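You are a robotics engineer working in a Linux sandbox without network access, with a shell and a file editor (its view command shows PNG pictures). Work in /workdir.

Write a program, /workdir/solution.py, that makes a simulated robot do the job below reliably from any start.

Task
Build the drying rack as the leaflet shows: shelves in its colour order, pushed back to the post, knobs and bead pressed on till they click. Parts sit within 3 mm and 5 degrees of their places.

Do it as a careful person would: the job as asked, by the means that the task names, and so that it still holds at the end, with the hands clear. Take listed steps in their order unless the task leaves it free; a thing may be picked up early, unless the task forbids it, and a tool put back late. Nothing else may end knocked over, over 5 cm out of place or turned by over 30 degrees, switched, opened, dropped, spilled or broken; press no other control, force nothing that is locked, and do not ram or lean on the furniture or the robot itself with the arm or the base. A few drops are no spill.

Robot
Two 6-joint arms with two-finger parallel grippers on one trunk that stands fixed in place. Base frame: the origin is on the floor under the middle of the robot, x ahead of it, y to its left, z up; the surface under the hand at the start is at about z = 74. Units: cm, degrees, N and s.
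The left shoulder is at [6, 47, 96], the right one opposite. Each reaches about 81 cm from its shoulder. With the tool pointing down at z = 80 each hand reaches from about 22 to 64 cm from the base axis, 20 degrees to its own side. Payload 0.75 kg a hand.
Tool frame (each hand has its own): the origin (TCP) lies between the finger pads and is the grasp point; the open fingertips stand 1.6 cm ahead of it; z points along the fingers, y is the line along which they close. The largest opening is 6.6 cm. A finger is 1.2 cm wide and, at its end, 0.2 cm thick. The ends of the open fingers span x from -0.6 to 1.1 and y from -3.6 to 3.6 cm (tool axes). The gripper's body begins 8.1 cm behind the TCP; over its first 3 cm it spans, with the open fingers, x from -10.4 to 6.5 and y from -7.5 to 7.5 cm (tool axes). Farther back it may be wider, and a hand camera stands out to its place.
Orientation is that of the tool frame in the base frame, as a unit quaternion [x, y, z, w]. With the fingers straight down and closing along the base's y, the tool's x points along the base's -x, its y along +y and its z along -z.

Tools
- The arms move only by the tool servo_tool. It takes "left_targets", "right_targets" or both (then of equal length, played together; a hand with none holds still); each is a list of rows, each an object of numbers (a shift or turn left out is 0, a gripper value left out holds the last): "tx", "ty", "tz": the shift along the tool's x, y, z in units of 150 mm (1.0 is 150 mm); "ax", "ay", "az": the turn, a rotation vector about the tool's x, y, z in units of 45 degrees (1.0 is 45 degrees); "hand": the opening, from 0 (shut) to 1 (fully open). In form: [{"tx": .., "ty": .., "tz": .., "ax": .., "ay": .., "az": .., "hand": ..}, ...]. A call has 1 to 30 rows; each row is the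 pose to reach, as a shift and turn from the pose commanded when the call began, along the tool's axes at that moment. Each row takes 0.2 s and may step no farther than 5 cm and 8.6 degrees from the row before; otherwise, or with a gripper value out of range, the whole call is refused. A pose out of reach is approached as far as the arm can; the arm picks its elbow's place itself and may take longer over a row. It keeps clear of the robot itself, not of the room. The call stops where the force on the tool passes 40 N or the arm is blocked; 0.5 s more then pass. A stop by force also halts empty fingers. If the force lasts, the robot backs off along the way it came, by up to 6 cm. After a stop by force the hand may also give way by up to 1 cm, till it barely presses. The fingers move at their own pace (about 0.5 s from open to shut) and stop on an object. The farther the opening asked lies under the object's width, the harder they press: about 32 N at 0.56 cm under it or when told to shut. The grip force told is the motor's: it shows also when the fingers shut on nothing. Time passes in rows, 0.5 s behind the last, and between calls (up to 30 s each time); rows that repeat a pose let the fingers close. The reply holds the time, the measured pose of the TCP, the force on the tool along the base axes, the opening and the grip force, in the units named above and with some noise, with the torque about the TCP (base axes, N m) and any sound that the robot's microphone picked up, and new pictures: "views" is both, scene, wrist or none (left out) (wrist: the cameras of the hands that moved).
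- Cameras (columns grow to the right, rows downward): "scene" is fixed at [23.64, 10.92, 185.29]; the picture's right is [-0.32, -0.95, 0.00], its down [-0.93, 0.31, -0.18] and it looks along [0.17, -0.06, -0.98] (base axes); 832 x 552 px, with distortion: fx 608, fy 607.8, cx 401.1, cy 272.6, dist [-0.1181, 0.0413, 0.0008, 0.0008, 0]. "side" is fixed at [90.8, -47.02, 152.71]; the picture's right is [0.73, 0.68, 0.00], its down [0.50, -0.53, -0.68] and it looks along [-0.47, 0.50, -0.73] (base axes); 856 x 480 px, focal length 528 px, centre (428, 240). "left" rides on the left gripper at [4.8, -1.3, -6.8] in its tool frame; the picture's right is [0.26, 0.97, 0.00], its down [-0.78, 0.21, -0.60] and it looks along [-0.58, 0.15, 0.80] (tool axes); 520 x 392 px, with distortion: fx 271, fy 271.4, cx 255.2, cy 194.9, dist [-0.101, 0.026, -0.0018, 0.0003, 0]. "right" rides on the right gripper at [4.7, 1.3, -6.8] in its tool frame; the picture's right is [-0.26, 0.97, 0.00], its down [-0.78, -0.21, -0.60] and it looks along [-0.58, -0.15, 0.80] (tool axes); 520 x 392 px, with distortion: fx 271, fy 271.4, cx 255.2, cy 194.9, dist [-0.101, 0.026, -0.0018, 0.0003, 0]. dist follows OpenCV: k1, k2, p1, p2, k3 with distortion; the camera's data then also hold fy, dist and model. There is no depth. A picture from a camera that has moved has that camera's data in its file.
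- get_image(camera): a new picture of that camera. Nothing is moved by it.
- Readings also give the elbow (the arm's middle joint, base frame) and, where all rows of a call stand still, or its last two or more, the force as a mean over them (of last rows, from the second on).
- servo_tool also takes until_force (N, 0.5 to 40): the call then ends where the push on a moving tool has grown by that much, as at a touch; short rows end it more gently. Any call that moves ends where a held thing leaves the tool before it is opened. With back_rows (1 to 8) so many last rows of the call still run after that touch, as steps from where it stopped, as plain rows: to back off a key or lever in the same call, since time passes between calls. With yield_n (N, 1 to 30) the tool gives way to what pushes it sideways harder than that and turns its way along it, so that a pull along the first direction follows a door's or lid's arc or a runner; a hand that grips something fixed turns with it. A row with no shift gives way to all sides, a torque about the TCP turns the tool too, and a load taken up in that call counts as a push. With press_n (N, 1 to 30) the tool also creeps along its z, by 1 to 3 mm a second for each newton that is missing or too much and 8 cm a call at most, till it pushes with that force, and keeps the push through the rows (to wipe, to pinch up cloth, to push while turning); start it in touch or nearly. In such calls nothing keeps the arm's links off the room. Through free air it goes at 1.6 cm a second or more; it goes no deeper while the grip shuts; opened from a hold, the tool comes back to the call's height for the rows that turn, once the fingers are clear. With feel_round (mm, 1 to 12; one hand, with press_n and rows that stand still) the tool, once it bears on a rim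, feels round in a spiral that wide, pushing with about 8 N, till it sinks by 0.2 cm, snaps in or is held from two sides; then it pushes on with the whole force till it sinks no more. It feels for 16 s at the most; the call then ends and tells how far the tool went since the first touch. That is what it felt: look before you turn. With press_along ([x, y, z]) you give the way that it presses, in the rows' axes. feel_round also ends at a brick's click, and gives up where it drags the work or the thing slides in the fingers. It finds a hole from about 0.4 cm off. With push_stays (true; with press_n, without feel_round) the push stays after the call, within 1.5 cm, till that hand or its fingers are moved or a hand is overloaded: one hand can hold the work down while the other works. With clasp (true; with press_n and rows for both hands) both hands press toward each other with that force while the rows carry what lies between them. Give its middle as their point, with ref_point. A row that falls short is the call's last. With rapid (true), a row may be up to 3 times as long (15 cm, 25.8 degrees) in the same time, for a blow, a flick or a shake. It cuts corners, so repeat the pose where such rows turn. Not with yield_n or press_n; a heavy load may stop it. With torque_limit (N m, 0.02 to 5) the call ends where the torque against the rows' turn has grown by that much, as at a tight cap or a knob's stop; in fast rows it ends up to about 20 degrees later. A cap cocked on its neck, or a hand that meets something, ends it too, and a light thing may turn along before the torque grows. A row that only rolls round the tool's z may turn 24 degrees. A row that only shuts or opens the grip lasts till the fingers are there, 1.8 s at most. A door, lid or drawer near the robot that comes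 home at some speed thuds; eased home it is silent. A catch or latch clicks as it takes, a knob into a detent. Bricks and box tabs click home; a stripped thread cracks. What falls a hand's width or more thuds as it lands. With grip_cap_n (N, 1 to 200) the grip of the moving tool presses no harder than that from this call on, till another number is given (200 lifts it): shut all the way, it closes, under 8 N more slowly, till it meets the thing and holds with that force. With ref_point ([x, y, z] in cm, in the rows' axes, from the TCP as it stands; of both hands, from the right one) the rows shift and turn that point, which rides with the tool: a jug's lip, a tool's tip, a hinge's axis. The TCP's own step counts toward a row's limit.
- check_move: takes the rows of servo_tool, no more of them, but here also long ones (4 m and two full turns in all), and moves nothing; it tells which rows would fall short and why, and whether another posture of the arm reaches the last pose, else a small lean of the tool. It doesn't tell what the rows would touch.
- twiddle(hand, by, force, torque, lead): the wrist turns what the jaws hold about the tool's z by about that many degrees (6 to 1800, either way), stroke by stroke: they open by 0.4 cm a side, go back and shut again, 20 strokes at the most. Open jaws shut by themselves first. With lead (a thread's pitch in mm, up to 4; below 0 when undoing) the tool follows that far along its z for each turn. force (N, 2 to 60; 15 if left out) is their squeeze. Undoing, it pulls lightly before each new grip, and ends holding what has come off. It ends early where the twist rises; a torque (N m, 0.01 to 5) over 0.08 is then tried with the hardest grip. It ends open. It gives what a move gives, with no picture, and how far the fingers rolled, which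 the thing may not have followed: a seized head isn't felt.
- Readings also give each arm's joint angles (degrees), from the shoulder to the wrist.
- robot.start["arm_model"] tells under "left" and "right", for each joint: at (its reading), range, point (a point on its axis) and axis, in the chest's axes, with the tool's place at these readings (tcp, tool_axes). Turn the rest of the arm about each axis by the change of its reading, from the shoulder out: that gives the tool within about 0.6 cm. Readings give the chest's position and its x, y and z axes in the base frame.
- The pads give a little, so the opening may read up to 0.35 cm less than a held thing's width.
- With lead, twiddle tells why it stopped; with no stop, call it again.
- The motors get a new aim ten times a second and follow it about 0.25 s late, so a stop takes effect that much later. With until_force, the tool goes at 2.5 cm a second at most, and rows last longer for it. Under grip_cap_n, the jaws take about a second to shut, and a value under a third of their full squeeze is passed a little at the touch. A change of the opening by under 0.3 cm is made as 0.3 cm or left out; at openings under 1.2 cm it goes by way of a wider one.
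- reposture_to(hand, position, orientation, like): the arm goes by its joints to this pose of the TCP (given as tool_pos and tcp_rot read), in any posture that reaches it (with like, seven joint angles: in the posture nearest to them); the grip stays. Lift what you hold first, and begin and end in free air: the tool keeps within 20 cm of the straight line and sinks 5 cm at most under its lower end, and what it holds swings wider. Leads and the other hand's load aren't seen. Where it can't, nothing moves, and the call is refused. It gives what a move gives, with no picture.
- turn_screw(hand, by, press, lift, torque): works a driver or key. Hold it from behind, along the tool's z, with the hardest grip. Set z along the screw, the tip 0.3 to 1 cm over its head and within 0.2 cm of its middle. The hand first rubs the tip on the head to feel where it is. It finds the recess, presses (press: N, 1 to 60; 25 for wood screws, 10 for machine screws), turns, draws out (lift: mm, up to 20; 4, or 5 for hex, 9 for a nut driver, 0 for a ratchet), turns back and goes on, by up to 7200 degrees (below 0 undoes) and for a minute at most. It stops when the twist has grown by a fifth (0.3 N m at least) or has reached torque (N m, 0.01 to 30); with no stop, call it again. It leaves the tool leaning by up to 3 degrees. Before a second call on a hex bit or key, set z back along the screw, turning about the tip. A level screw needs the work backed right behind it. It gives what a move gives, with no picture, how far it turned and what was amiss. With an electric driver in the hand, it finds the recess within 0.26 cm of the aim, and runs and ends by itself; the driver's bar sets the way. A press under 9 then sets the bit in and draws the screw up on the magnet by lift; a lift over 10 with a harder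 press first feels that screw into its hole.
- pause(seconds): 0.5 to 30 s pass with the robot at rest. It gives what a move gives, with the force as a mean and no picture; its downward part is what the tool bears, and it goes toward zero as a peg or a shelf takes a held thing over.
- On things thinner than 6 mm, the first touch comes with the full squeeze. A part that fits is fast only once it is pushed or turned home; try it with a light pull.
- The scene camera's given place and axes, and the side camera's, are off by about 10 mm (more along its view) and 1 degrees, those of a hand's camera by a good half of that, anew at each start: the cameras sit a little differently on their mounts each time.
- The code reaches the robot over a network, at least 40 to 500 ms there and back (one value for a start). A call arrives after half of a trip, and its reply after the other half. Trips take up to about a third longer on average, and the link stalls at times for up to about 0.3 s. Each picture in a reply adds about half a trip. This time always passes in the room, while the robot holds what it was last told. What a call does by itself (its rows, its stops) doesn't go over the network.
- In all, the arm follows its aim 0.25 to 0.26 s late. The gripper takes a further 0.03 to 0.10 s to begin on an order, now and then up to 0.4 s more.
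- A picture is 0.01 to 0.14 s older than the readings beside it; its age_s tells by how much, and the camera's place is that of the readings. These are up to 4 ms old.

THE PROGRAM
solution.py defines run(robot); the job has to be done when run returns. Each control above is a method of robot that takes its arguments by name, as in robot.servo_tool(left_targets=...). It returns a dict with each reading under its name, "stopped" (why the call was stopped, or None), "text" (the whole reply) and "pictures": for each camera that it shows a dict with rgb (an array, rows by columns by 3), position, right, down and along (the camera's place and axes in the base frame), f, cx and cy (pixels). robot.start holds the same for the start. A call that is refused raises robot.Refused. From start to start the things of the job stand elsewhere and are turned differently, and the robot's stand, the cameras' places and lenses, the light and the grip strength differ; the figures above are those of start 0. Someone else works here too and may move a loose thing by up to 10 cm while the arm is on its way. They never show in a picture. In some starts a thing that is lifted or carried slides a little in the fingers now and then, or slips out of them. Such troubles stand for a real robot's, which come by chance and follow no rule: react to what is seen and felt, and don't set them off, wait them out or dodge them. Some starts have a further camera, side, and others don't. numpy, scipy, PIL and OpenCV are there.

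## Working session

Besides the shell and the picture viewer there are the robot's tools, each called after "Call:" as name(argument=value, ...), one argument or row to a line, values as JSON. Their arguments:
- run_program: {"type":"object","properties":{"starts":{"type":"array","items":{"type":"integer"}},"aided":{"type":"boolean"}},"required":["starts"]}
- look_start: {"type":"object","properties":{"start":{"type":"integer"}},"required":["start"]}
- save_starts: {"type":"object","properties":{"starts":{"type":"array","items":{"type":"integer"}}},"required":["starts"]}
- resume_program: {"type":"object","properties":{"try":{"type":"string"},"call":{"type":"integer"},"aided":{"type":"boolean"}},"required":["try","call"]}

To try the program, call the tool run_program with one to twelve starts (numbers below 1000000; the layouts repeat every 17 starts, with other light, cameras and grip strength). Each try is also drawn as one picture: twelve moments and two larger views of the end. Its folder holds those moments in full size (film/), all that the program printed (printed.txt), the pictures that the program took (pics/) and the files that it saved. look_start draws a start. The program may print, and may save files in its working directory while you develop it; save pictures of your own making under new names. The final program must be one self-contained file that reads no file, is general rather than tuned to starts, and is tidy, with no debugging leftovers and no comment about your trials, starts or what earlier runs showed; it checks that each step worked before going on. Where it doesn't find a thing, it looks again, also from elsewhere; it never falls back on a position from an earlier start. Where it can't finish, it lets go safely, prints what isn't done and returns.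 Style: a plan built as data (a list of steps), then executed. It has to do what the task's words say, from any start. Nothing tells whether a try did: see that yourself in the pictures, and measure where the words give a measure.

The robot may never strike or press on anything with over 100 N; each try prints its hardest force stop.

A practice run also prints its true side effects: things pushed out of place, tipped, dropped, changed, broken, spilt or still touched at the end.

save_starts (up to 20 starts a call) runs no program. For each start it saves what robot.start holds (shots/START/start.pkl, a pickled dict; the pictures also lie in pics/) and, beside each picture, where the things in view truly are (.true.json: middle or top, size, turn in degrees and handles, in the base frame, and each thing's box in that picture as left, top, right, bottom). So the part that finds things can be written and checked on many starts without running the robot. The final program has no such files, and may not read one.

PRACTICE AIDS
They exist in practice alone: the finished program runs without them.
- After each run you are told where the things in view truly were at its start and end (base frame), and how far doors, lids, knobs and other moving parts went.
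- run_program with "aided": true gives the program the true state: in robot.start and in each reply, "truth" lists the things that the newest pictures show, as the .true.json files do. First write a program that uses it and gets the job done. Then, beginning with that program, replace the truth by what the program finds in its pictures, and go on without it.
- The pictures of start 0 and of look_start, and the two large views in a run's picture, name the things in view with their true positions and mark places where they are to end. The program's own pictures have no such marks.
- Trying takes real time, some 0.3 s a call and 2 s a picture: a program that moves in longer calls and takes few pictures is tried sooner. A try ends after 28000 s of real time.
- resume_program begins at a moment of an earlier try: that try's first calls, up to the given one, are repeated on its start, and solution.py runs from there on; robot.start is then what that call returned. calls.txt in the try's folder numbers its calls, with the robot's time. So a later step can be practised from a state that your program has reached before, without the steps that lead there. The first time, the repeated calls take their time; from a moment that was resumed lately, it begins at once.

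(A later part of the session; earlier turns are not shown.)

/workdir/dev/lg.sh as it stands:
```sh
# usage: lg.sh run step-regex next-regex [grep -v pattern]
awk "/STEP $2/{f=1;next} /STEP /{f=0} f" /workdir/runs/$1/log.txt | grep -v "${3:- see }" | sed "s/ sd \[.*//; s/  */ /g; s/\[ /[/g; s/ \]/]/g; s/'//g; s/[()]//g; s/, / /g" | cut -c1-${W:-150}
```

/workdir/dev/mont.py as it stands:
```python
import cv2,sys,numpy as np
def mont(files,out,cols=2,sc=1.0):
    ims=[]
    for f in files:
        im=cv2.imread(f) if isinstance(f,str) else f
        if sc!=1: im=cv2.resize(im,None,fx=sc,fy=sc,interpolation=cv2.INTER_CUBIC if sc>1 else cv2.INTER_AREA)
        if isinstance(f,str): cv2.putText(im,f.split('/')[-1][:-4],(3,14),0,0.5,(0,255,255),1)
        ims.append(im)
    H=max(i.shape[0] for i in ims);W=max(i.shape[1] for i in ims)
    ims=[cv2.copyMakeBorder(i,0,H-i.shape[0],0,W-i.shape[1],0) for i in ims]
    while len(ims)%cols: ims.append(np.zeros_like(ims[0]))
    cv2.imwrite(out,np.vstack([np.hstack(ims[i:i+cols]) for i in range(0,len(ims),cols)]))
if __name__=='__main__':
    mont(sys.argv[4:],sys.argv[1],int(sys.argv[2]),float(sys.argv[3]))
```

View /workdir/v/m.jpg

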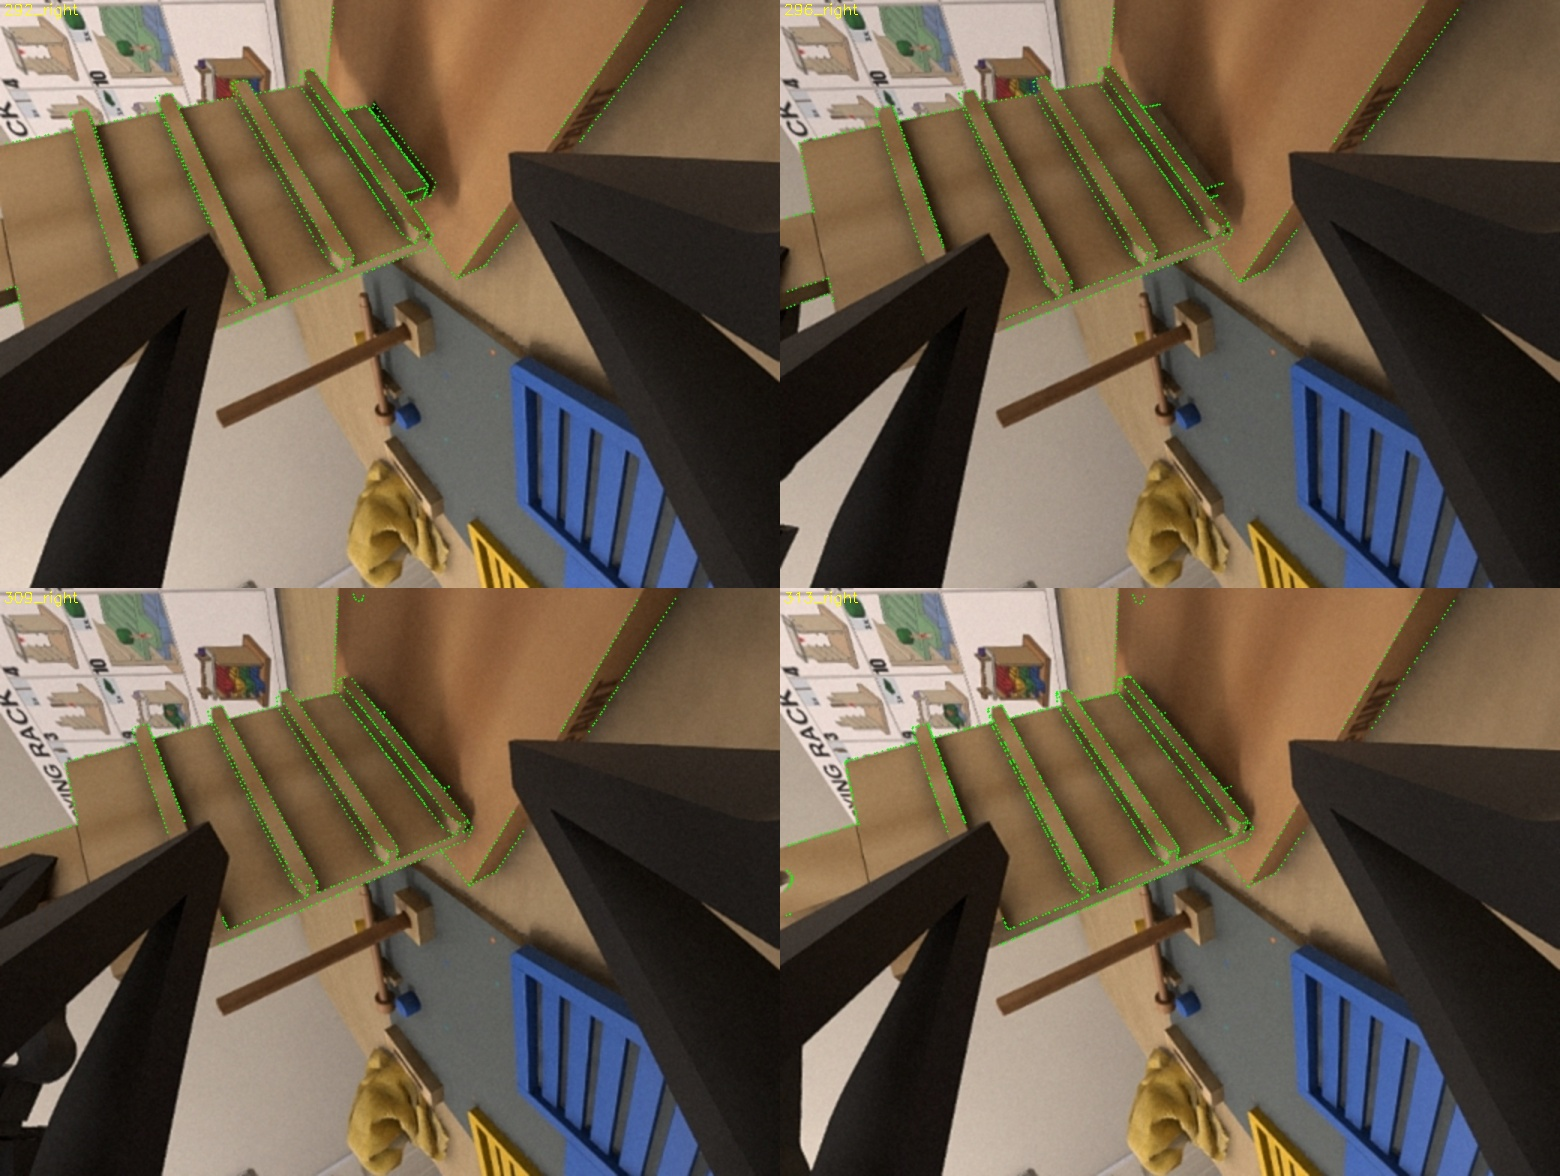

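```bash
cd /workdir && grep -l -i "feel\|spiral\|felt" runs/*/printed.txt runs/*/calls.txt | head; for f in $(grep -l -i "feel\|spiral\|felt" runs/*/printed.txt | head -3); do echo $f; cut -c1-1200 $f; done; W=130 bash dev/lg.sh 036_start58 "post" | grep -v wiggled | sed -n 12,200p | awk 'NR<30 || /TROUBLE|!|choice|grip|spot/'
```

```text
 141 286.6 nose 2.59 [0.14 0.07 -0.] [0.12 -0.78 0.15] [1.3 -0.7 -3.1] lean 0.00
 142 291.4 nose 2.02 [0.35 0.06 -0.] [0.23 -0.83 0.07] [12.7 -11.5 3.9] lean 0.00
 143 294.0 nose 3.08 [0.54 0.4 -0.] [1. -1.06 -0.31] [6.8 -5.5 1.2] lean 0.00
 146 298.3 nose 2.56 [0.04 -0.19 0.] [-0.36 0.41 -0.25] [14.0 -12.4 0.3] lean 0.00
 146 298.3 note peck post 1.8 [0. 0.] mouth [0.05 0.04 0.01]
 149 303.6 nose 2.29 [0.18 -0.09 0.] [-0.39 -0.18 0.12] [13.3 -12.7 -0.1] lean 0.00
 150 307.8 nose 2.00 [0.3 0.21 -0.] [0.55 -0.44 -0.11] [11.9 -11.1 3.2] lean 0.00
 153 312.1 nose 1.99 [0.14 0.02 -0.] [0.2 -0.02 0.34] [-5.2 4.6 3.0] lean 0.00
 153 312.1 note peck post 1.8 [0.1 0.] mouth [0.06 0.05 0.01]
 156 317.6 nose 2.34 [0.01 -0.08 0.] [0.05 0.01 0.07] [14.0 -12.7 0.2] lean 0.00
 157 321.9 nose 1.98 [0.23 0.09 -0.] [0.34 -0.4 -0.04] [13.1 -13.1 2.7] lean 0.00
 160 326.2 nose 1.96 [0.12 0. -0.] [0.04 -0.05 -0.58] [9.6 -8.8 8.8] lean 0.00
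 160 326.2 note peck post 1.8 [-0.05 0.09] mouth [0.06 0.05 0.01]
 163 331.6 nose 2.57 [-0.07 0.27 -0.] [0.16 0.31 -0.14] [13.2 -12.7 0.8] lean 0.00
 164 335.6 nose 1.92 [0.16 0.23 -0.] [0.35 -0.39 -0.04] [12.4 -12.3 1.4] lean 0.00
 167 339.9 nose 2.01 [-1.53 -0.41 0.] [-2.03 7.73 -0.7] [-3.9 4.0 5.2] lean 0.00
 167 339.9 note peck post 1.8 [-0.05 -0.09] mouth [0.06 0.05 0.01]
 170 345.1 nose 3.09 [-0.01 0.19 -0.] [0.23 0.58 0.56] [1.1 -0.6 3.2] lean 0.00
 171 350.2 nose 2.02 [0.62 0.15 -0.] [0.35 -1.17 -0.1] [4.3 -3.9 8.6] lean 0.00
 172 352.4 nose 1.98 [0.71 0.18 -0.] [0.45 -1.15 0.1] [8.1 -5.2 10.0] lean 0.00
 175 356.7 nose 1.69 [0.08 -0.08 0.] [-0.03 0.27 -0.31] [0.5 -0.3 1.2] lean 0.00
 175 356.7 note peck post 1.8 [0.05 0.09] mouth [0.06 0.05 0.01]
 178 362.1 nose 2.68 [0.07 0.18 -0.] [0.19 -0.51 0.01] [1.7 -0.7 2.9] lean 0.00
 179 366.3 nose 1.99 [0.47 0.24 -0.] [0.6 -1.2 0.15] [-5.8 3.4 5.0] lean 0.00
 182 370.6 nose 1.96 [0.07 -0.12 0.] [-0.39 -0.15 1.13] [6.8 -5.6 10.3] lean 0.00
 182 370.6 note peck post 1.8 [-0.1 0.] mouth [0.06 0.05 0.01]
 185 376.1 nose 2.59 [0.11 0.18 -0.] [0.35 -0.27 -0.14] [1.2 -2.7 2.9] lean 0.00
 186 380.4 nose 1.97 [0.61 0.27 -0.] [0.61 -0.93 -0.05] [5.1 -3.9 10.3] lean 0.00
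 189 384.8 nose 1.95 [0.12 -0.1 0.] [-0.35 0.32 0.27] [6.2 -3.1 8.7] lean 0.00
 248 500.2 TROUBLE the post does not go in
 260 520.9 TROUBLE the post is not where it was
 268 536.7 spot scene post [0.47] [38.16 9.69 74.74] 
 268 536.7 TROUBLE the post cannot be taken to its place as it lies
 274 545.6 spot scene post [0.48 0.28 0.24] [38.1 9.67 74.77] 
 274 545.6 TROUBLE the post cannot be taken to its place as it lies
 278 549.5 spot scene post [0.47 0.3] [38.29 9.71 74.7] 
 278 549.5 TROUBLE the post cannot be taken to its place as it lies
 282 554.6 spot scene post [0.48 0.28 0.16] [38.13 9.68 74.78] 
 282 554.6 TROUBLE the post cannot be taken to its place as it lies
 286 559.7 spot scene post [0.49 0.26 0.15] [38.18 9.7 74.76] 
 286 559.7 TROUBLE the post cannot be taken to its place as it lies
 290 564.9 spot scene post [0.5 0.29] [38.06 9.69 74.79] 
 290 564.9 TROUBLE the post cannot be taken to its place as it lies
```

```bash
cd /workdir && W=150 bash dev/lg.sh 036_start59 "blue knob" | tail -32;  W=150 bash dev/lg.sh 036_start59 "green shelf" XXX | grep -v "see scene" | head -50
```

```text
 375 730.5 note fits [0.74 0.65 0.94 0.94 0.82 0.83 0.63 0.67 0.63 0.68 0.71 0.75 0.72 0.7 0.64 0.68 0.68 0.71 0.7]
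 375 730.5 hole blue knob 0.98 slant 0.95
 375 730.5 note lie 3 lead 0.19 slant 0.95
 375 730.5 note choice blue knob left cost 0.7 grip 7 stops 2
 380 742.6 miss take [-0.01 0.08 -0.08]
 381 744.0 note grip blue knob 1.97 for 2.10 force 32.6
 387 759.9 nose 2.93 [-0.51 0.26 0.] [0.07 0.62 -0.1] [0.4 -1.2 2.3] lean 0.03
 387 759.9 note peck blue knob 1.0 [0. 0.] mouth [0.01 0.01 0.01]
 390 764.8 nose 1.38 [-0.04 0.05 0.] [0.42 0.06 -0.07] [0.1 -2.1 1.8] lean 0.04
 391 768.8 nose 0.52 [-0.02 0.15 0.] [0.22 -0.12 -0.08] [0.3 -1.9 3.4] lean 0.04
 393 768.8 nose 0.92 [-0.05 0.36 0.] [-6.17 -0.19 -0.09] [0.3 -1.9 3.4] lean -0.55
 394 775.0 note wiggled
 396 775.0 nose 0.92 [0.06 0.55 0.] [-3.68 0.28 -0.76] [-0.5 -1.3 2.1] lean -0.86
 396 775.0 note peck blue knob 1.0 [0. 0.] mouth [0.01 0.02 0.01]
 399 780.0 nose 0.94 [0.09 -0.18 -0.] [9.24 -0.58 0.14] [-3.1 6.7 1.8] lean -0.07
 402 785.3 nose 1.11 [-0.26 -0.01 0.] [0.42 0.5 0.35] [-2.4 5.3 1.4] lean -0.01
 405 790.3 nose 1.57 [-0.06 0.06 0.] [0.01 0.11 -0.01] [-0.5 -0.7 2.6] lean 0.01
 406 794.1 nose 0.54 [-0.01 -0.05 -0.] [0.02 0.11 0.05] [-0.7 1.4 2.7] lean 0.01
 408 794.1 nose 0.52 [-0.01 -0.03 -0.] [0.09 -0.02 0.13] [-0.7 1.4 2.7] lean 0.02
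 409 797.6 press 2 sunk 0.21 left [-0.09 -0.  -0.21 -0.03 0.2  0.15] [-0.6 4.1 2.4]
 410 799.3 press 4 sunk 0.56 left [-0.13 0.03 -0.34 -0.13 0.33 -0.01] [0.9 -5.4 3.3]
 411 801.1 press 6 sunk 1.04 left [-0.18 0.02 -0.48 -0.35 0.3  -0.09] [-1.1 -3.8 5.5]
 412 802.9 press 8 sunk 1.30 left [-0.18 -0.  -0.26 -0.32 0.09 -0.47] [-3.2 -3.3 10.9]
 413 804.7 ! servo_tool None {heard: snap}
 413 804.7 press 10 sunk 1.45 left [-0.15 -0.04 -0.15 -0.62 -0.33 -0.46] [-3.3 -2.4 14.5]
 418 810.8 seat blue knob [0.03 -0.02 0.02 0.54 0.56 -0.16]
 420 810.8 seat blue shelf [0. -0.27 -0.01 0.09 0.01 -0.59]
 428 830.6 miss poke [0.17 -0.05 0.13]
 431 834.9 seat blue shelf [0.01 0. -0.01 0.11 -0.13 -0.52]
 431 834.9 note choice green shelf right cost 0.1 grip 2 stops 3
 433 840.7 see right green shelf sup 0.84 n 485 far 12 sur 1 [-0.01 0.06 -0.03 0.45 0.26 0.4]
 436 846.5 miss take [-0.01 -0.04 -0.01]
 437 848.0 note grip green shelf 3.29 for 3.38 force 33.6
 439 850.2 see right green shelf sup 0.70 n 408 far 7 sur 1 [0.09 0.05 -0.08 0.36 -0.27 0.42]
 443 865.6 see right green shelf sup 0.74 n 413 far 7 sur 542 [-0.12 0.55 -0.51 4.88 0.31 -0.81]
 444 868.3 ! servo_tool None {heard: pop}
 449 876.3 see right green shelf sup 0.26 n 627 far 11 sur 10 [0.16 0.43 0.62 -0.15 -5.4 5.19]
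 449 876.3 TROUBLE the green shelf is not where it was
 457 892.6 spot scene green shelf [0.43 0.31 0.27] [29.41 4.8 73.51] 
 457 892.6 note choice green shelf right cost 2.6 grip 10 stops 2
 459 899.5 see right green shelf sup 0.31 n 349 far 12 sur 3 [0.07 -0.02 0.07 0.15 1.04 -0.61]
 459 899.5 TROUBLE the green shelf is not where it was
 465 911.3 spot scene green shelf [0.44 0.32 0.3] [29.4 4.81 73.51] 
 465 911.3 note choice green shelf right cost 2.7 grip 10 stops 2
 467 918.0 see right green shelf sup 0.32 n 447 far 13 sur 11 [-0.21 -0.05 0.25 0.71 2.23 0.03]
 467 918.0 TROUBLE the green shelf is not where it was
 473 929.6 spot scene green shelf [0.44 0.31 0.3] [29.39 4.79 73.52] 
 473 929.6 note choice green shelf right cost 2.7 grip 10 stops 2
 475 936.4 see right green shelf sup 0.34 n 421 far 13 sur 16 [-0.17 -0.06 0.2 0.47 3.15 0.48]
 475 936.4 TROUBLE the green shelf is not where it was
 480 944.5 spot scene green shelf [0.43 0.31 0.3] [29.37 4.8 73.54] 
 480 944.5 note choice green shelf right cost 2.7 grip 10 stops 2
 482 952.3 see right green shelf sup 0.31 n 457 far 12 sur 4 [0.02 0.1 -0.02 -0.19 1.01 -0.96]
 482 952.3 TROUBLE the green shelf is not where it was
 488 963.5 spot scene green shelf [0.43 0.31 0.3] [29.36 4.79 73.51] 
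 488 963.5 note choice green shelf right cost 2.6 grip 10 stops 2
 490 970.3 see right green shelf sup 0.32 n 479 far 13 sur 11 [-0.12 0. 0.24 0.07 2.42 0.29]
 490 970.3 TROUBLE the green shelf is not where it was
 496 981.8 spot scene green shelf [0.44 0.33 0.3] [29.35 4.79 73.52] 
 496 981.8 note choice green shelf right cost 2.7 grip 10 stops 2
 498 988.8 see right green shelf sup 0.32 n 431 far 13 sur 9 [-0.17 -0.04 0.25 0.8 1.94 -0.15]
 498 988.8 TROUBLE the green shelf is not where it was
 503 997.3 spot scene green shelf [0.45 0.32 0.31] [29.34 4.79 73.52] 
 503 997.3 note choice green shelf right cost 2.7 grip 10 stops 2
 505 1005.4 see right green shelf sup 0.35 n 432 far 13 sur 12 [-0.1 0.01 0.18 -0.06 2.69 0.29]
 505 1005.4 TROUBLE the green shelf is not where it was
 505 1005.4 GIVE UP
```

```bash
cd /workdir && python dev/mont.py v/m.jpg 2 0.7 runs/036_start59/ov/443_right.jpg runs/036_start59/ov/449_right.jpg runs/036_start58/ov/130_left.jpg runs/036_start58/ov/131_right.jpg; ls runs/036_start59/film | head -20; grep -n "^44[0-9]\|^ *44[0-9]" runs/036_start59/calls.txt | head -3 | cut -c1-200
```

```text
00_0s.png
01_79s.png
02_121s.png
03_200s.png
04_313s.png
05_433s.png
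06_664s.png
07_866s.png
08_912s.png
09_946s.png
10_979s.png
11_1013s.png
440:440 855.0 s servo_tool
441:441 860.6 s servo_tool
442:442 865.6 s servo_tool
```

View /workdir/v/m.jpg

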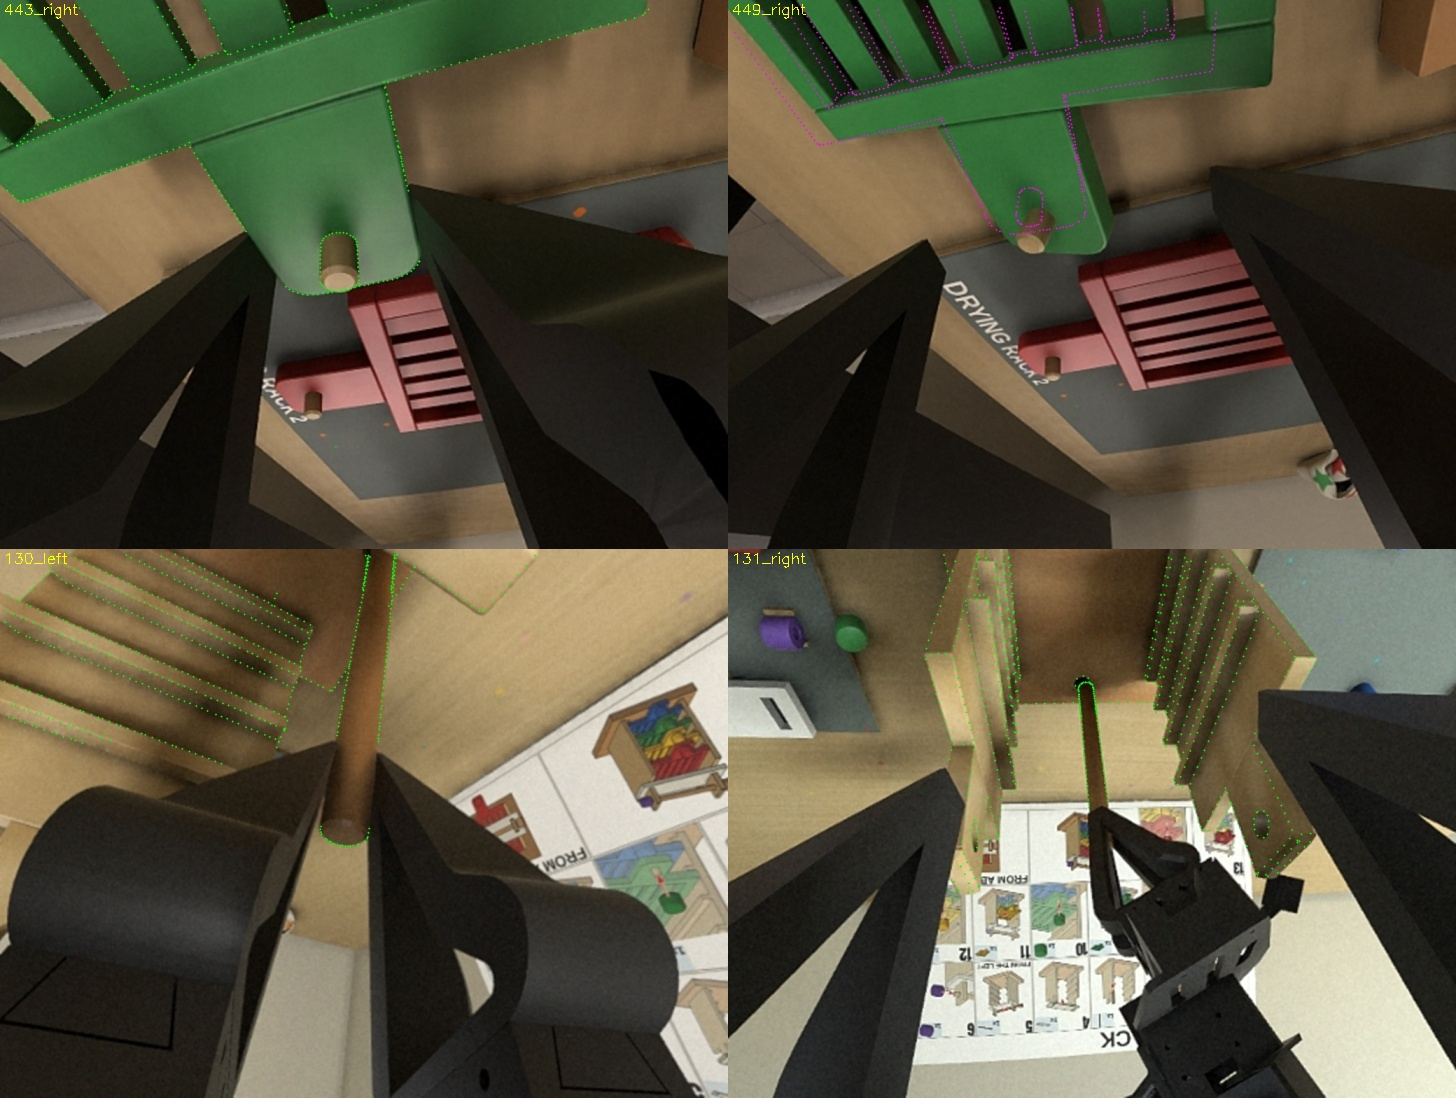

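```bash
cd /workdir && python - <<'EOF'
import cv2,numpy as np,glob,re
L={int(l[:4]):l for l in open('runs/036_start58/log.txt') if ' nose ' in l and 'see' not in l}
tiles=[]
for n in sorted(L):
    if 125<n<200:
        fs=glob.glob('runs/036_start58/ov/%03d_right.jpg'%n)
        if not fs: continue
        im=cv2.imread(fs[0])[160:230,478:548]
        t=cv2.resize(im,None,fx=3.6,fy=3.6,interpolation=cv2.INTER_CUBIC)
        m=re.search(r'nose +([\d.]+) \[ *([-\d.]+) +([-\d.]+)',L[n])
        cv2.putText(t,'%d %s %s %s'%(n,*m.groups()),(3,14),0,0.5,(0,255,255),1); tiles.append(t)
tiles=tiles[:20]
cv2.imwrite('v/m.jpg',np.vstack([np.hstack(tiles[i:i+5]) for i in range(0,20,5)]))
EOF
grep "site" runs/036_*/log.txt | cut -c1-100
```

```text
runs/036_start55/log.txt:  10   29.7   note site cost 16.1
runs/036_start55/log.txt:  10   29.7   note site [45.    4.5  -1.29]
runs/036_start55/log.txt:  39  107.5   note site [45.    4.5  -1.29]
runs/036_start57/log.txt:  10   33.9   note site cost 17.9
runs/036_start57/log.txt:  10   33.9   note site [46.5  -9.   -2.13]
runs/036_start57/log.txt:  41  114.5   note site [46.5  -9.   -2.13]
runs/036_start57/log.txt: 185  389.2   note site [46.5  -9.   -2.13]
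runs/036_start58/log.txt:  10   31.6   note site cost 12.7
runs/036_start58/log.txt:  10   31.6   note site [46.5   1.5  -1.43]
runs/036_start58/log.txt:  28   89.7   note site [46.5   1.5  -1.43]
runs/036_start59/log.txt:  10   31.1   note site cost 21.8
runs/036_start59/log.txt:  10   31.1   note site [45.    6.   -1.43]
runs/036_start59/log.txt:  39  108.1   note site [45.    6.   -1.43]
```

View /workdir/v/m.jpg

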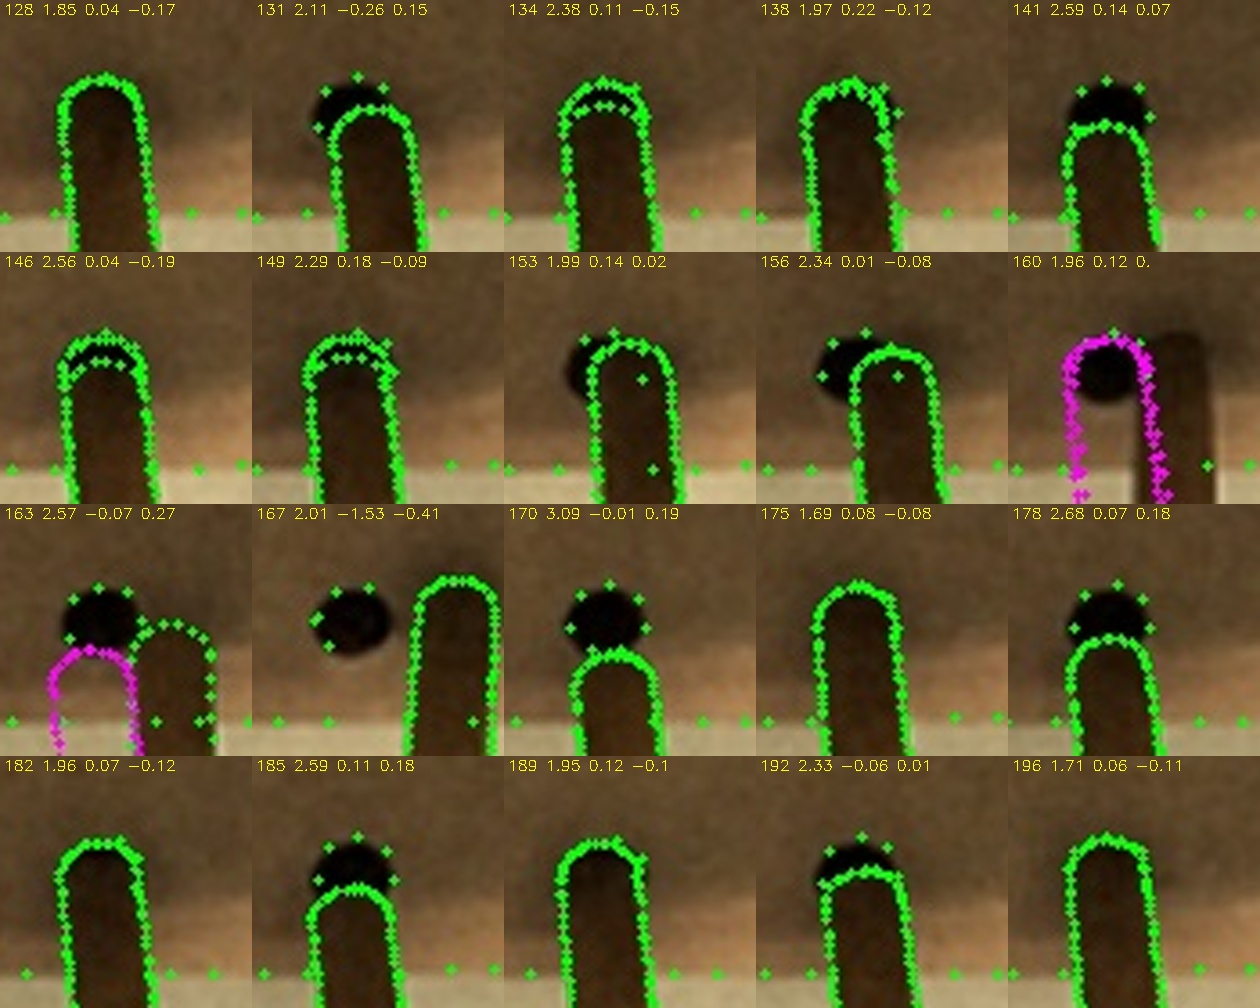

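```bash
cd /workdir; wc -l src/*.py; cat src/_head.py src/a_geom.py src/b_shape.py
```

```text
     9 src/_head.py
   180 src/a_geom.py
   212 src/b_shape.py
    57 src/c_hand.py
   241 src/d_view.py
   173 src/e_parts.py
   155 src/f_belief.py
   123 src/g_space.py
   211 src/h_arms.py
   122 src/i_eyes.py
   153 src/j_find.py
   395 src/k_hands.py
   222 src/l_seek.py
   621 src/m_rack.py
   113 src/n_job.py
  2987 total
import itertools
import math
from dataclasses import dataclass

import cv2
import numpy as np
from scipy.sparse.csgraph import dijkstra
from scipy.spatial import ConvexHull
from scipy.spatial.transform import Rotation
# ---------------------------------------------------------------- geometry
# Lengths are in cm, angles in radians; a pose is a 4 x 4 matrix.

EX, EY, EZ = np.eye(3)
DEG = np.pi / 180


def unit(v):
    v = np.asarray(v, float)
    return v / np.linalg.norm(v, axis=-1, keepdims=True)


def norm(v):
    return float(np.linalg.norm(v))


def wrap(a):
    return (a + np.pi) % (2 * np.pi) - np.pi


def skew(v):
    return np.array([[0, -v[2], v[1]], [v[2], 0, -v[0]], [-v[1], v[0], 0.0]])


def rot(w):
    """Rotation matrix of a rotation vector."""
    return cv2.Rodrigues(np.asarray(w, float))[0]


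def rotvec(R):
    return Rotation.from_matrix(R).as_rotvec()


def about(axis, angle):
    """Rotation matrices about the x (0), y (1) or z (2) axis."""
    R, i, j = np.zeros(np.shape(angle) + (3, 3)), (axis + 1) % 3, (axis + 2) % 3
    R[..., axis, axis], R[..., j, i], R[..., i, j] = 1, np.sin(angle), -np.sin(angle)
    R[..., i, i] = R[..., j, j] = np.cos(angle)
    return R


def pose(p=(0, 0, 0), R=np.eye(3)):
    T = np.zeros(np.shape(p)[:-1] + (4, 4))
    T[..., :3, :3], T[..., :3, 3], T[..., 3, 3] = R, p, 1
    return T


def shift(x=0.0, y=0.0, z=0.0):
    return pose((x, y, z))


def turn(axis, angle):
    return pose(R=rot(np.asarray(axis, float) * angle))


def inv(T):
    return pose(-T[:3, :3].T @ T[:3, 3], T[:3, :3].T)


def apply(T, points):
    return np.asarray(points, float) @ T[:3, :3].T + T[:3, 3]


def moved(T, d):
    """The pose shifted along the axes of the frame that it is given in."""
    return pose(T[..., :3, 3] + np.asarray(d, float), T[..., :3, :3])


def frame(p, z, y):
    """The pose at p whose z axis is z and whose y axis is nearest to y."""
    z = unit(z)
    y = unit(np.asarray(y, float) - z * np.dot(y, z))
    return pose(p, np.c_[np.cross(y, z), y, z])


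def flat(x, y, z, yaw):
    return pose((x, y, z), rot(EZ * yaw))


def yaw_of(T):
    return float(np.arctan2(T[1, 0], T[0, 0]))


def heading(angle):
    return np.array([np.cos(angle), np.sin(angle), 0.0])


def gap(A, B):
    """Distance and angle between two poses."""
    return norm(A[:3, 3] - B[:3, 3]), norm(rotvec(A[:3, :3].T @ B[:3, :3]))


def blend(A, B, t):
    """The pose a share t of the way from A to B."""
    R = A[:3, :3] @ rot(rotvec(A[:3, :3].T @ B[:3, :3]) * t)
    return pose(A[:3, 3] + (B[:3, 3] - A[:3, 3]) * t, R)


def nudge(T, d):
    """The pose shifted by d[:3] and turned about its own origin by d[3:]."""
    return pose(T[:3, 3] + d[:3], rot(d[3:]) @ T[:3, :3])


def offset(A, B):
    """The six numbers that nudge A to B."""
    return np.r_[B[:3, 3] - A[:3, 3], rotvec(B[:3, :3] @ A[:3, :3].T)]


# -------------------------------------------------------------- kinematics

SIDE = {"left": 1, "right": -1}
OTHER = {"left": "right", "right": "left"}
UPPER_ARM = np.array([6.0, 0.0, 30.0])
FOREARM = 30.0
HAND_LENGTH = 19.97
JOINT_LOW = np.array([-175, -104, 2, -175, -105, -175]) * DEG
JOINT_HIGH = np.array([175, 70, 178, 175, 126, 175]) * DEG


def shoulder(hand):
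    return np.array([6.0, 47.0 * SIDE[hand], 96.0])


def chain(hand, q):
    """For postures: the tool's pose, and a point on and the direction of each joint's axis."""
    q = np.moveaxis(q, -1, 0)
    R0 = about(2, q[0])
    R1 = R0 @ about(1, q[1])
    elbow = shoulder(hand) + R1 @ UPPER_ARM
    R2 = R1 @ about(1, q[2])
    wrist = elbow + R2[..., 2] * FOREARM
    R3 = R2 @ about(2, q[3])
    R5 = R3 @ about(1, q[4]) @ about(2, q[5])
    points = np.stack([shoulder(hand) + 0 * elbow] * 2 + [elbow] + [wrist] * 3, -2)
    axes = np.stack([R0[..., 2], R0[..., 1], R0[..., 1], R2[..., 2], R3[..., 1], R5[..., 2]], -2)
    return pose(wrist + R5[..., 2] * HAND_LENGTH, R5), points, axes


def forward(hand, q):
    return chain(hand, q)[0]


def jacobian(hand, q):
    """Shift and turn of the tool for each joint's turn."""
    T, points, axes = chain(hand, q)
    return np.r_[np.cross(axes, T[:3, 3] - points).T, axes.T]


def solve(hand, T):
    """Joint angles with the elbow up for tool poses, and whether each is within reach."""
    x, y, z = np.moveaxis(T[..., :3, 3] - T[..., :3, 2] * HAND_LENGTH - shoulder(hand), -1, 0)
    upper, bend = norm(UPPER_ARM), math.atan2(UPPER_ARM[0], UPPER_ARM[2])
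    c = (x * x + y * y + z * z - upper * upper - FOREARM ** 2) / (2 * upper * FOREARM)
    knee = np.arccos(np.clip(c, -1, 1))
    waist = np.arctan2(y, x)
    lift = np.arctan2(np.hypot(x, y), z) - np.arctan2(FOREARM * np.sin(knee), upper + FOREARM * c)
    W = about(1, -lift - knee) @ about(2, -waist) @ T[..., :3, :3]
    q = [waist, lift - bend, knee + bend, np.arctan2(W[..., 1, 2], W[..., 0, 2]),
         np.arccos(np.clip(W[..., 2, 2], -1, 1)), np.arctan2(W[..., 2, 1], -W[..., 2, 0])]
    return np.stack(q, -1), np.abs(c) <= 1


def inverse(hand, T, near):
    """Joint angles for a tool pose, with the wrist as near as may be to a posture; None if out of reach."""
    q, reached = solve(hand, T)
    if abs(wrap(q[3] - near[3])) > np.pi / 2 and near[4] < 0.5:
        q[3:] = q[3] + np.pi, -q[4], q[5] + np.pi
    q[[3, 5]] = near[[3, 5]] + wrap(q[[3, 5]] - near[[3, 5]])
    return q if reached else None


def joints_of(reply, hand):
    """The joint readings, with the same sense of turning for both arms."""
    a = np.array(reply[hand + "_joint angles"]) * DEG
    s = -SIDE[hand]
    return np.array([s * a[0], a[1], a[3], s * a[4], a[5], s * a[6]])


def tool_of(reply, hand):
    return pose(reply[hand + "_tool_pos"], Rotation.from_quat(reply[hand + "_tcp_rot"]).as_matrix())
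# ------------------------------------------------------------------ shapes

EDGE_STEP = 0.12


class Solid:
    """A convex body, given by its corners."""

    def __init__(self, corners, smooth=False):
        self.corners = np.asarray(corners, float)
        hull = ConvexHull(self.corners)
        planes = hull.equations[np.unique(hull.equations.round(4), axis=0, return_index=True)[1]]
        self.normals, self.offsets = planes[:, :3], planes[:, 3]
        self.centre = self.corners.mean(0)
        self.radius = np.linalg.norm(self.corners - self.centre, axis=1).max()
        self.smooth = smooth

    def depth(self, points):
        """How far points lie outside the nearest face plane; below 0 inside."""
        return (points @ self.normals.T + self.offsets).max(-1)

    def lines(self):
        """The pairs of corners that bound its sharp edges."""
        on = np.abs(self.corners @ self.normals.T + self.offsets) < 2e-3
        count = len(self.corners)
        for i in range(count if not self.smooth else 0):
            for j in range(i):
                shared = self.normals[on[i] & on[j]]
                if len(shared) > 1 and (shared @ shared.T).min() < 0.9:
                    yield self.corners[i], self.corners[j]

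    def blocks(self, eye, points, margin):
        """Which of the sight lines from the eye to the points pass through it."""
        at_eye = self.normals @ eye + self.offsets - margin
        rate = (points - eye) @ self.normals.T
        rate = np.where(np.abs(rate) < 1e-9, 1e-9, rate)
        t = -at_eye / rate
        enter = np.where(rate < 0, t, 0).max(1)
        leave = np.where(rate > 0, t, 1).min(1)
        return np.maximum(enter, 0) < np.minimum(leave, 1)


def box(x0, x1, y0, y1, z0, z1):
    return Solid([(x, y, z) for x in (x0, x1) for y in (y0, y1) for z in (z0, z1)])


def drum(radius, z0, z1, x=0.0, y=0.0, bevel=0.0):
    """A cylinder along z, with bevelled rims."""
    rings = [(radius - bevel, z0), (radius, z0 + bevel), (radius, z1 - bevel), (radius - bevel, z1)]
    solid = Solid([(x, y, z) + r * heading(a * DEG) for r, z in rings for a in range(0, 360, 30)], True)
    solid.drum = (radius, z0, z1, np.array([x, y, 0.0]), bevel)
    return solid


def circle(radius):
    """Outward directions and tangents of points spread round a circle about z."""
    a = np.linspace(0, 2 * np.pi, int(2 * np.pi * radius / EDGE_STEP * 1.5 + 0.37), endpoint=False)
    return np.c_[np.cos(a), np.sin(a), 0 * a], np.c_[-np.sin(a), np.cos(a), 0 * a]


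class Shape:
    """A rigid thing: its convex bodies, and points along the edges that pictures show."""

    def __init__(self, solids, rims=(), lines=(), blank=()):
        self.solids = list(solids) + list(blank)
        points, tangents = [np.zeros((0, 3))], [np.zeros((0, 3))]
        for a, b in [line for s in solids for line in s.lines()]:
            p, t = self.spread(a, b)
            keep = self.is_edge(p, t[0])
            points.append(p[keep])
            tangents.append(t[keep])
        for a, b in lines:
            p, t = self.spread(np.array(a, float), np.array(b, float))
            points.append(p)
            tangents.append(t)
        for centre, axis, radius in rims:
            T, (out, along) = frame(centre, axis, EY), circle(radius)
            points.append(apply(T, out * radius))
            tangents.append(along @ T[:3, :3].T)
        self.drums = [s.drum for s in solids if s.smooth]
        self.points, self.tangents = np.concatenate(points), np.concatenate(tangents)
        self.corners = np.concatenate([s.corners for s in self.solids])
        self.centre = (self.corners.min(0) + self.corners.max(0)) / 2
        self.radius = np.linalg.norm(self.corners - self.centre, axis=1).max()

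    @staticmethod
    def spread(a, b):
        n = max(1, int(norm(b - a) / EDGE_STEP + 0.37))
        return a + (b - a) * ((np.arange(n) + 0.5) / n)[:, None], np.tile(unit(b - a), (n, 1))

    def is_edge(self, points, tangent):
        """False where a line lies inside the thing or within one of its faces."""
        u = unit(np.cross(tangent, [0.31, 0.53, 0.79]))
        a = (np.arange(16) * np.pi / 8)[:, None]
        ring = points[:, None] + 0.03 * (np.cos(a) * u + np.sin(a) * np.cross(tangent, u))
        inside = (self.depth(ring) < 3e-3).sum(1)
        return (inside < 8) | ((inside > 10) & (inside < 16))

    def depth(self, points):
        return np.min([s.depth(points) for s in self.solids], axis=0)

    def outline(self, eye):
        """Edge points and their tangents, with the outlines of cylinders as the eye sees them."""
        points, tangents = [self.points], [self.tangents]
        for r, z0, z1, axis, bevel in self.drums:
            d, (out, along) = eye - axis, circle(r)
            for way in (-1, 1) if norm(d[:2]) > r * 1.05 else ():
                foot = axis + r * heading(math.atan2(d[1], d[0]) + way * math.acos(r / norm(d[:2])))
                p, t = self.spread(foot + EZ * (z0 + bevel), foot + EZ * (z1 - bevel))
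                points.append(p)
                tangents.append(t)
            for z, way in ((z0, -1), (z1, 1)):
                inner, outer = out * (r - bevel) + EZ * z, out * r + EZ * (z - way * bevel)
                end, flank = way * (d[2] - z) > 0, np.sum((d - outer) * out, 1) > 0
                slope = np.sum((d - inner) * (out + way * EZ), 1) > 0
                for ring, keep in ((inner, slope != end), (outer, slope != flank)):
                    points.append(axis + ring[keep])
                    tangents.append(along[keep])
        return np.concatenate(points), np.concatenate(tangents)

    def hides(self, eye, points, margin):
        """Which points it hides from the eye, all in its own frame."""
        hidden = np.zeros(len(points), bool)
        way = points - eye
        length = np.linalg.norm(way, axis=1)
        for s in self.solids:
            along = np.clip(way @ (s.centre - eye) / length, 0, length)
            near = np.linalg.norm(eye + way * (along / length)[:, None] - s.centre, axis=1) < s.radius + margin + 0.1
            near &= ~hidden
            if near.any():
                hidden[near] = s.blocks(eye, points[near], margin)
        return hidden


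class Group:
    """Shapes that are joined, each with its pose; only edges within reach of the middle count."""

    def __init__(self, members, middle=(0, 0, 0), reach=np.inf):
        self.members, self.middle, self.reach = members, middle, reach

    def outline(self, eye):
        found = [(T, *shape.outline(apply(inv(T), eye))) for shape, T in self.members]
        points = np.concatenate([apply(T, points) for T, points, _ in found])
        near = (np.abs(points - self.middle) < self.reach).all(1)
        return points[near], np.concatenate([tangents @ T[:3, :3].T for T, _, tangents in found])[near]

    def hides(self, eye, points, margin):
        return np.any([shape.hides(apply(inv(T), eye), apply(inv(T), points), margin)
                       for shape, T in self.members], axis=0)


class Boxes:
    """A set of boxes, each with its own axes and a margin to be kept around it."""

    def __init__(self, centres, axes, halves, margins):
        self.centres, self.axes, self.halves, self.margins = centres, axes, halves, margins

    @staticmethod
    def of(*spans, margin=0.0):
        """Boxes along the axes, each given as x0, x1, y0, y1, z0, z1."""
        spans = np.array(spans, float).reshape(-1, 3, 2)
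        return Boxes(spans.mean(2), np.tile(np.eye(3), (len(spans), 1, 1)),
                     np.abs(spans[..., 1] - spans[..., 0]) / 2, np.full(len(spans), margin))

    @staticmethod
    def join(sets):
        sets = [Boxes.of()] + list(sets)
        return Boxes(*[np.concatenate([getattr(s, key) for s in sets])
                       for key in ("centres", "axes", "halves", "margins")])

    def __getitem__(self, index):
        return Boxes(self.centres[index], self.axes[index], self.halves[index], self.margins[index])

    def at(self, poses):
        """The boxes at one pose, or at each of several poses."""
        poses = np.reshape(poses, (-1, 4, 4))
        centres = self.centres @ poses[:, :3, :3].transpose(0, 2, 1) + poses[:, None, :3, 3]
        axes = poses[:, None, :3, :3] @ self.axes
        return Boxes(centres.reshape(-1, 3), axes.reshape(-1, 3, 3),
                     np.tile(self.halves, (len(poses), 1)), np.tile(self.margins, len(poses)))

    def room(self, others, enough=3.0):
        """For each box, how far it is clear of the others beyond the margins, up to enough."""
        result = np.full(len(self.centres), enough)
        if not len(others.centres) or not len(result):
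            return result
        local = (self.centres[None] - others.centres[:, None]) @ others.axes
        far = np.linalg.norm(np.maximum(np.abs(local) - others.halves[:, None], 0), axis=2)
        reach = np.linalg.norm(self.halves, axis=1) + self.margins + enough
        j, i = np.nonzero(far < reach + others.margins[:, None])
        a, b, t = others.halves[j], self.halves[i], local[j, i]
        R = others.axes[j].transpose(0, 2, 1) @ self.axes[i]
        size = np.abs(R)
        faces = np.maximum((np.abs(t) - a - np.einsum("nij,nj->ni", size, b)).max(1, initial=-99),
                           (np.abs(np.einsum("ni,nij->nj", t, R)) - b
                            - np.einsum("ni,nij->nj", a, size)).max(1, initial=-99))
        p, q = [1, 2, 0], [2, 0, 1]
        edges = (np.abs(t[:, q, None] * R[:, p] - t[:, p, None] * R[:, q])
                 - a[:, p, None] * size[:, q] - a[:, q, None] * size[:, p]
                 - b[:, None, p] * size[:, :, q] - b[:, None, q] * size[:, :, p])
        sine = np.sqrt(np.maximum(1 - R * R, 1e-9))
        edges = np.where(sine > 0.02, edges / sine, -99).max((1, 2), initial=-99)
        np.minimum.at(result, i, np.maximum(faces, edges) - self.margins[i] - others.margins[j])
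        return result

    def hides(self, eye, points, margin=0.0):
        """Which of the points lie behind a box as seen from the eye."""
        start = (eye - self.centres)[:, None] @ self.axes
        way = (points - eye) @ self.axes
        way = np.where(np.abs(way) < 1e-9, 1e-9, way)
        ends = np.array([(side * (self.halves[:, None] + margin) - start) / way for side in (-1, 1)])
        return (np.maximum(ends.min(0).max(2), 0) < np.minimum(ends.max(0).min(2), 1)).any(0)
```

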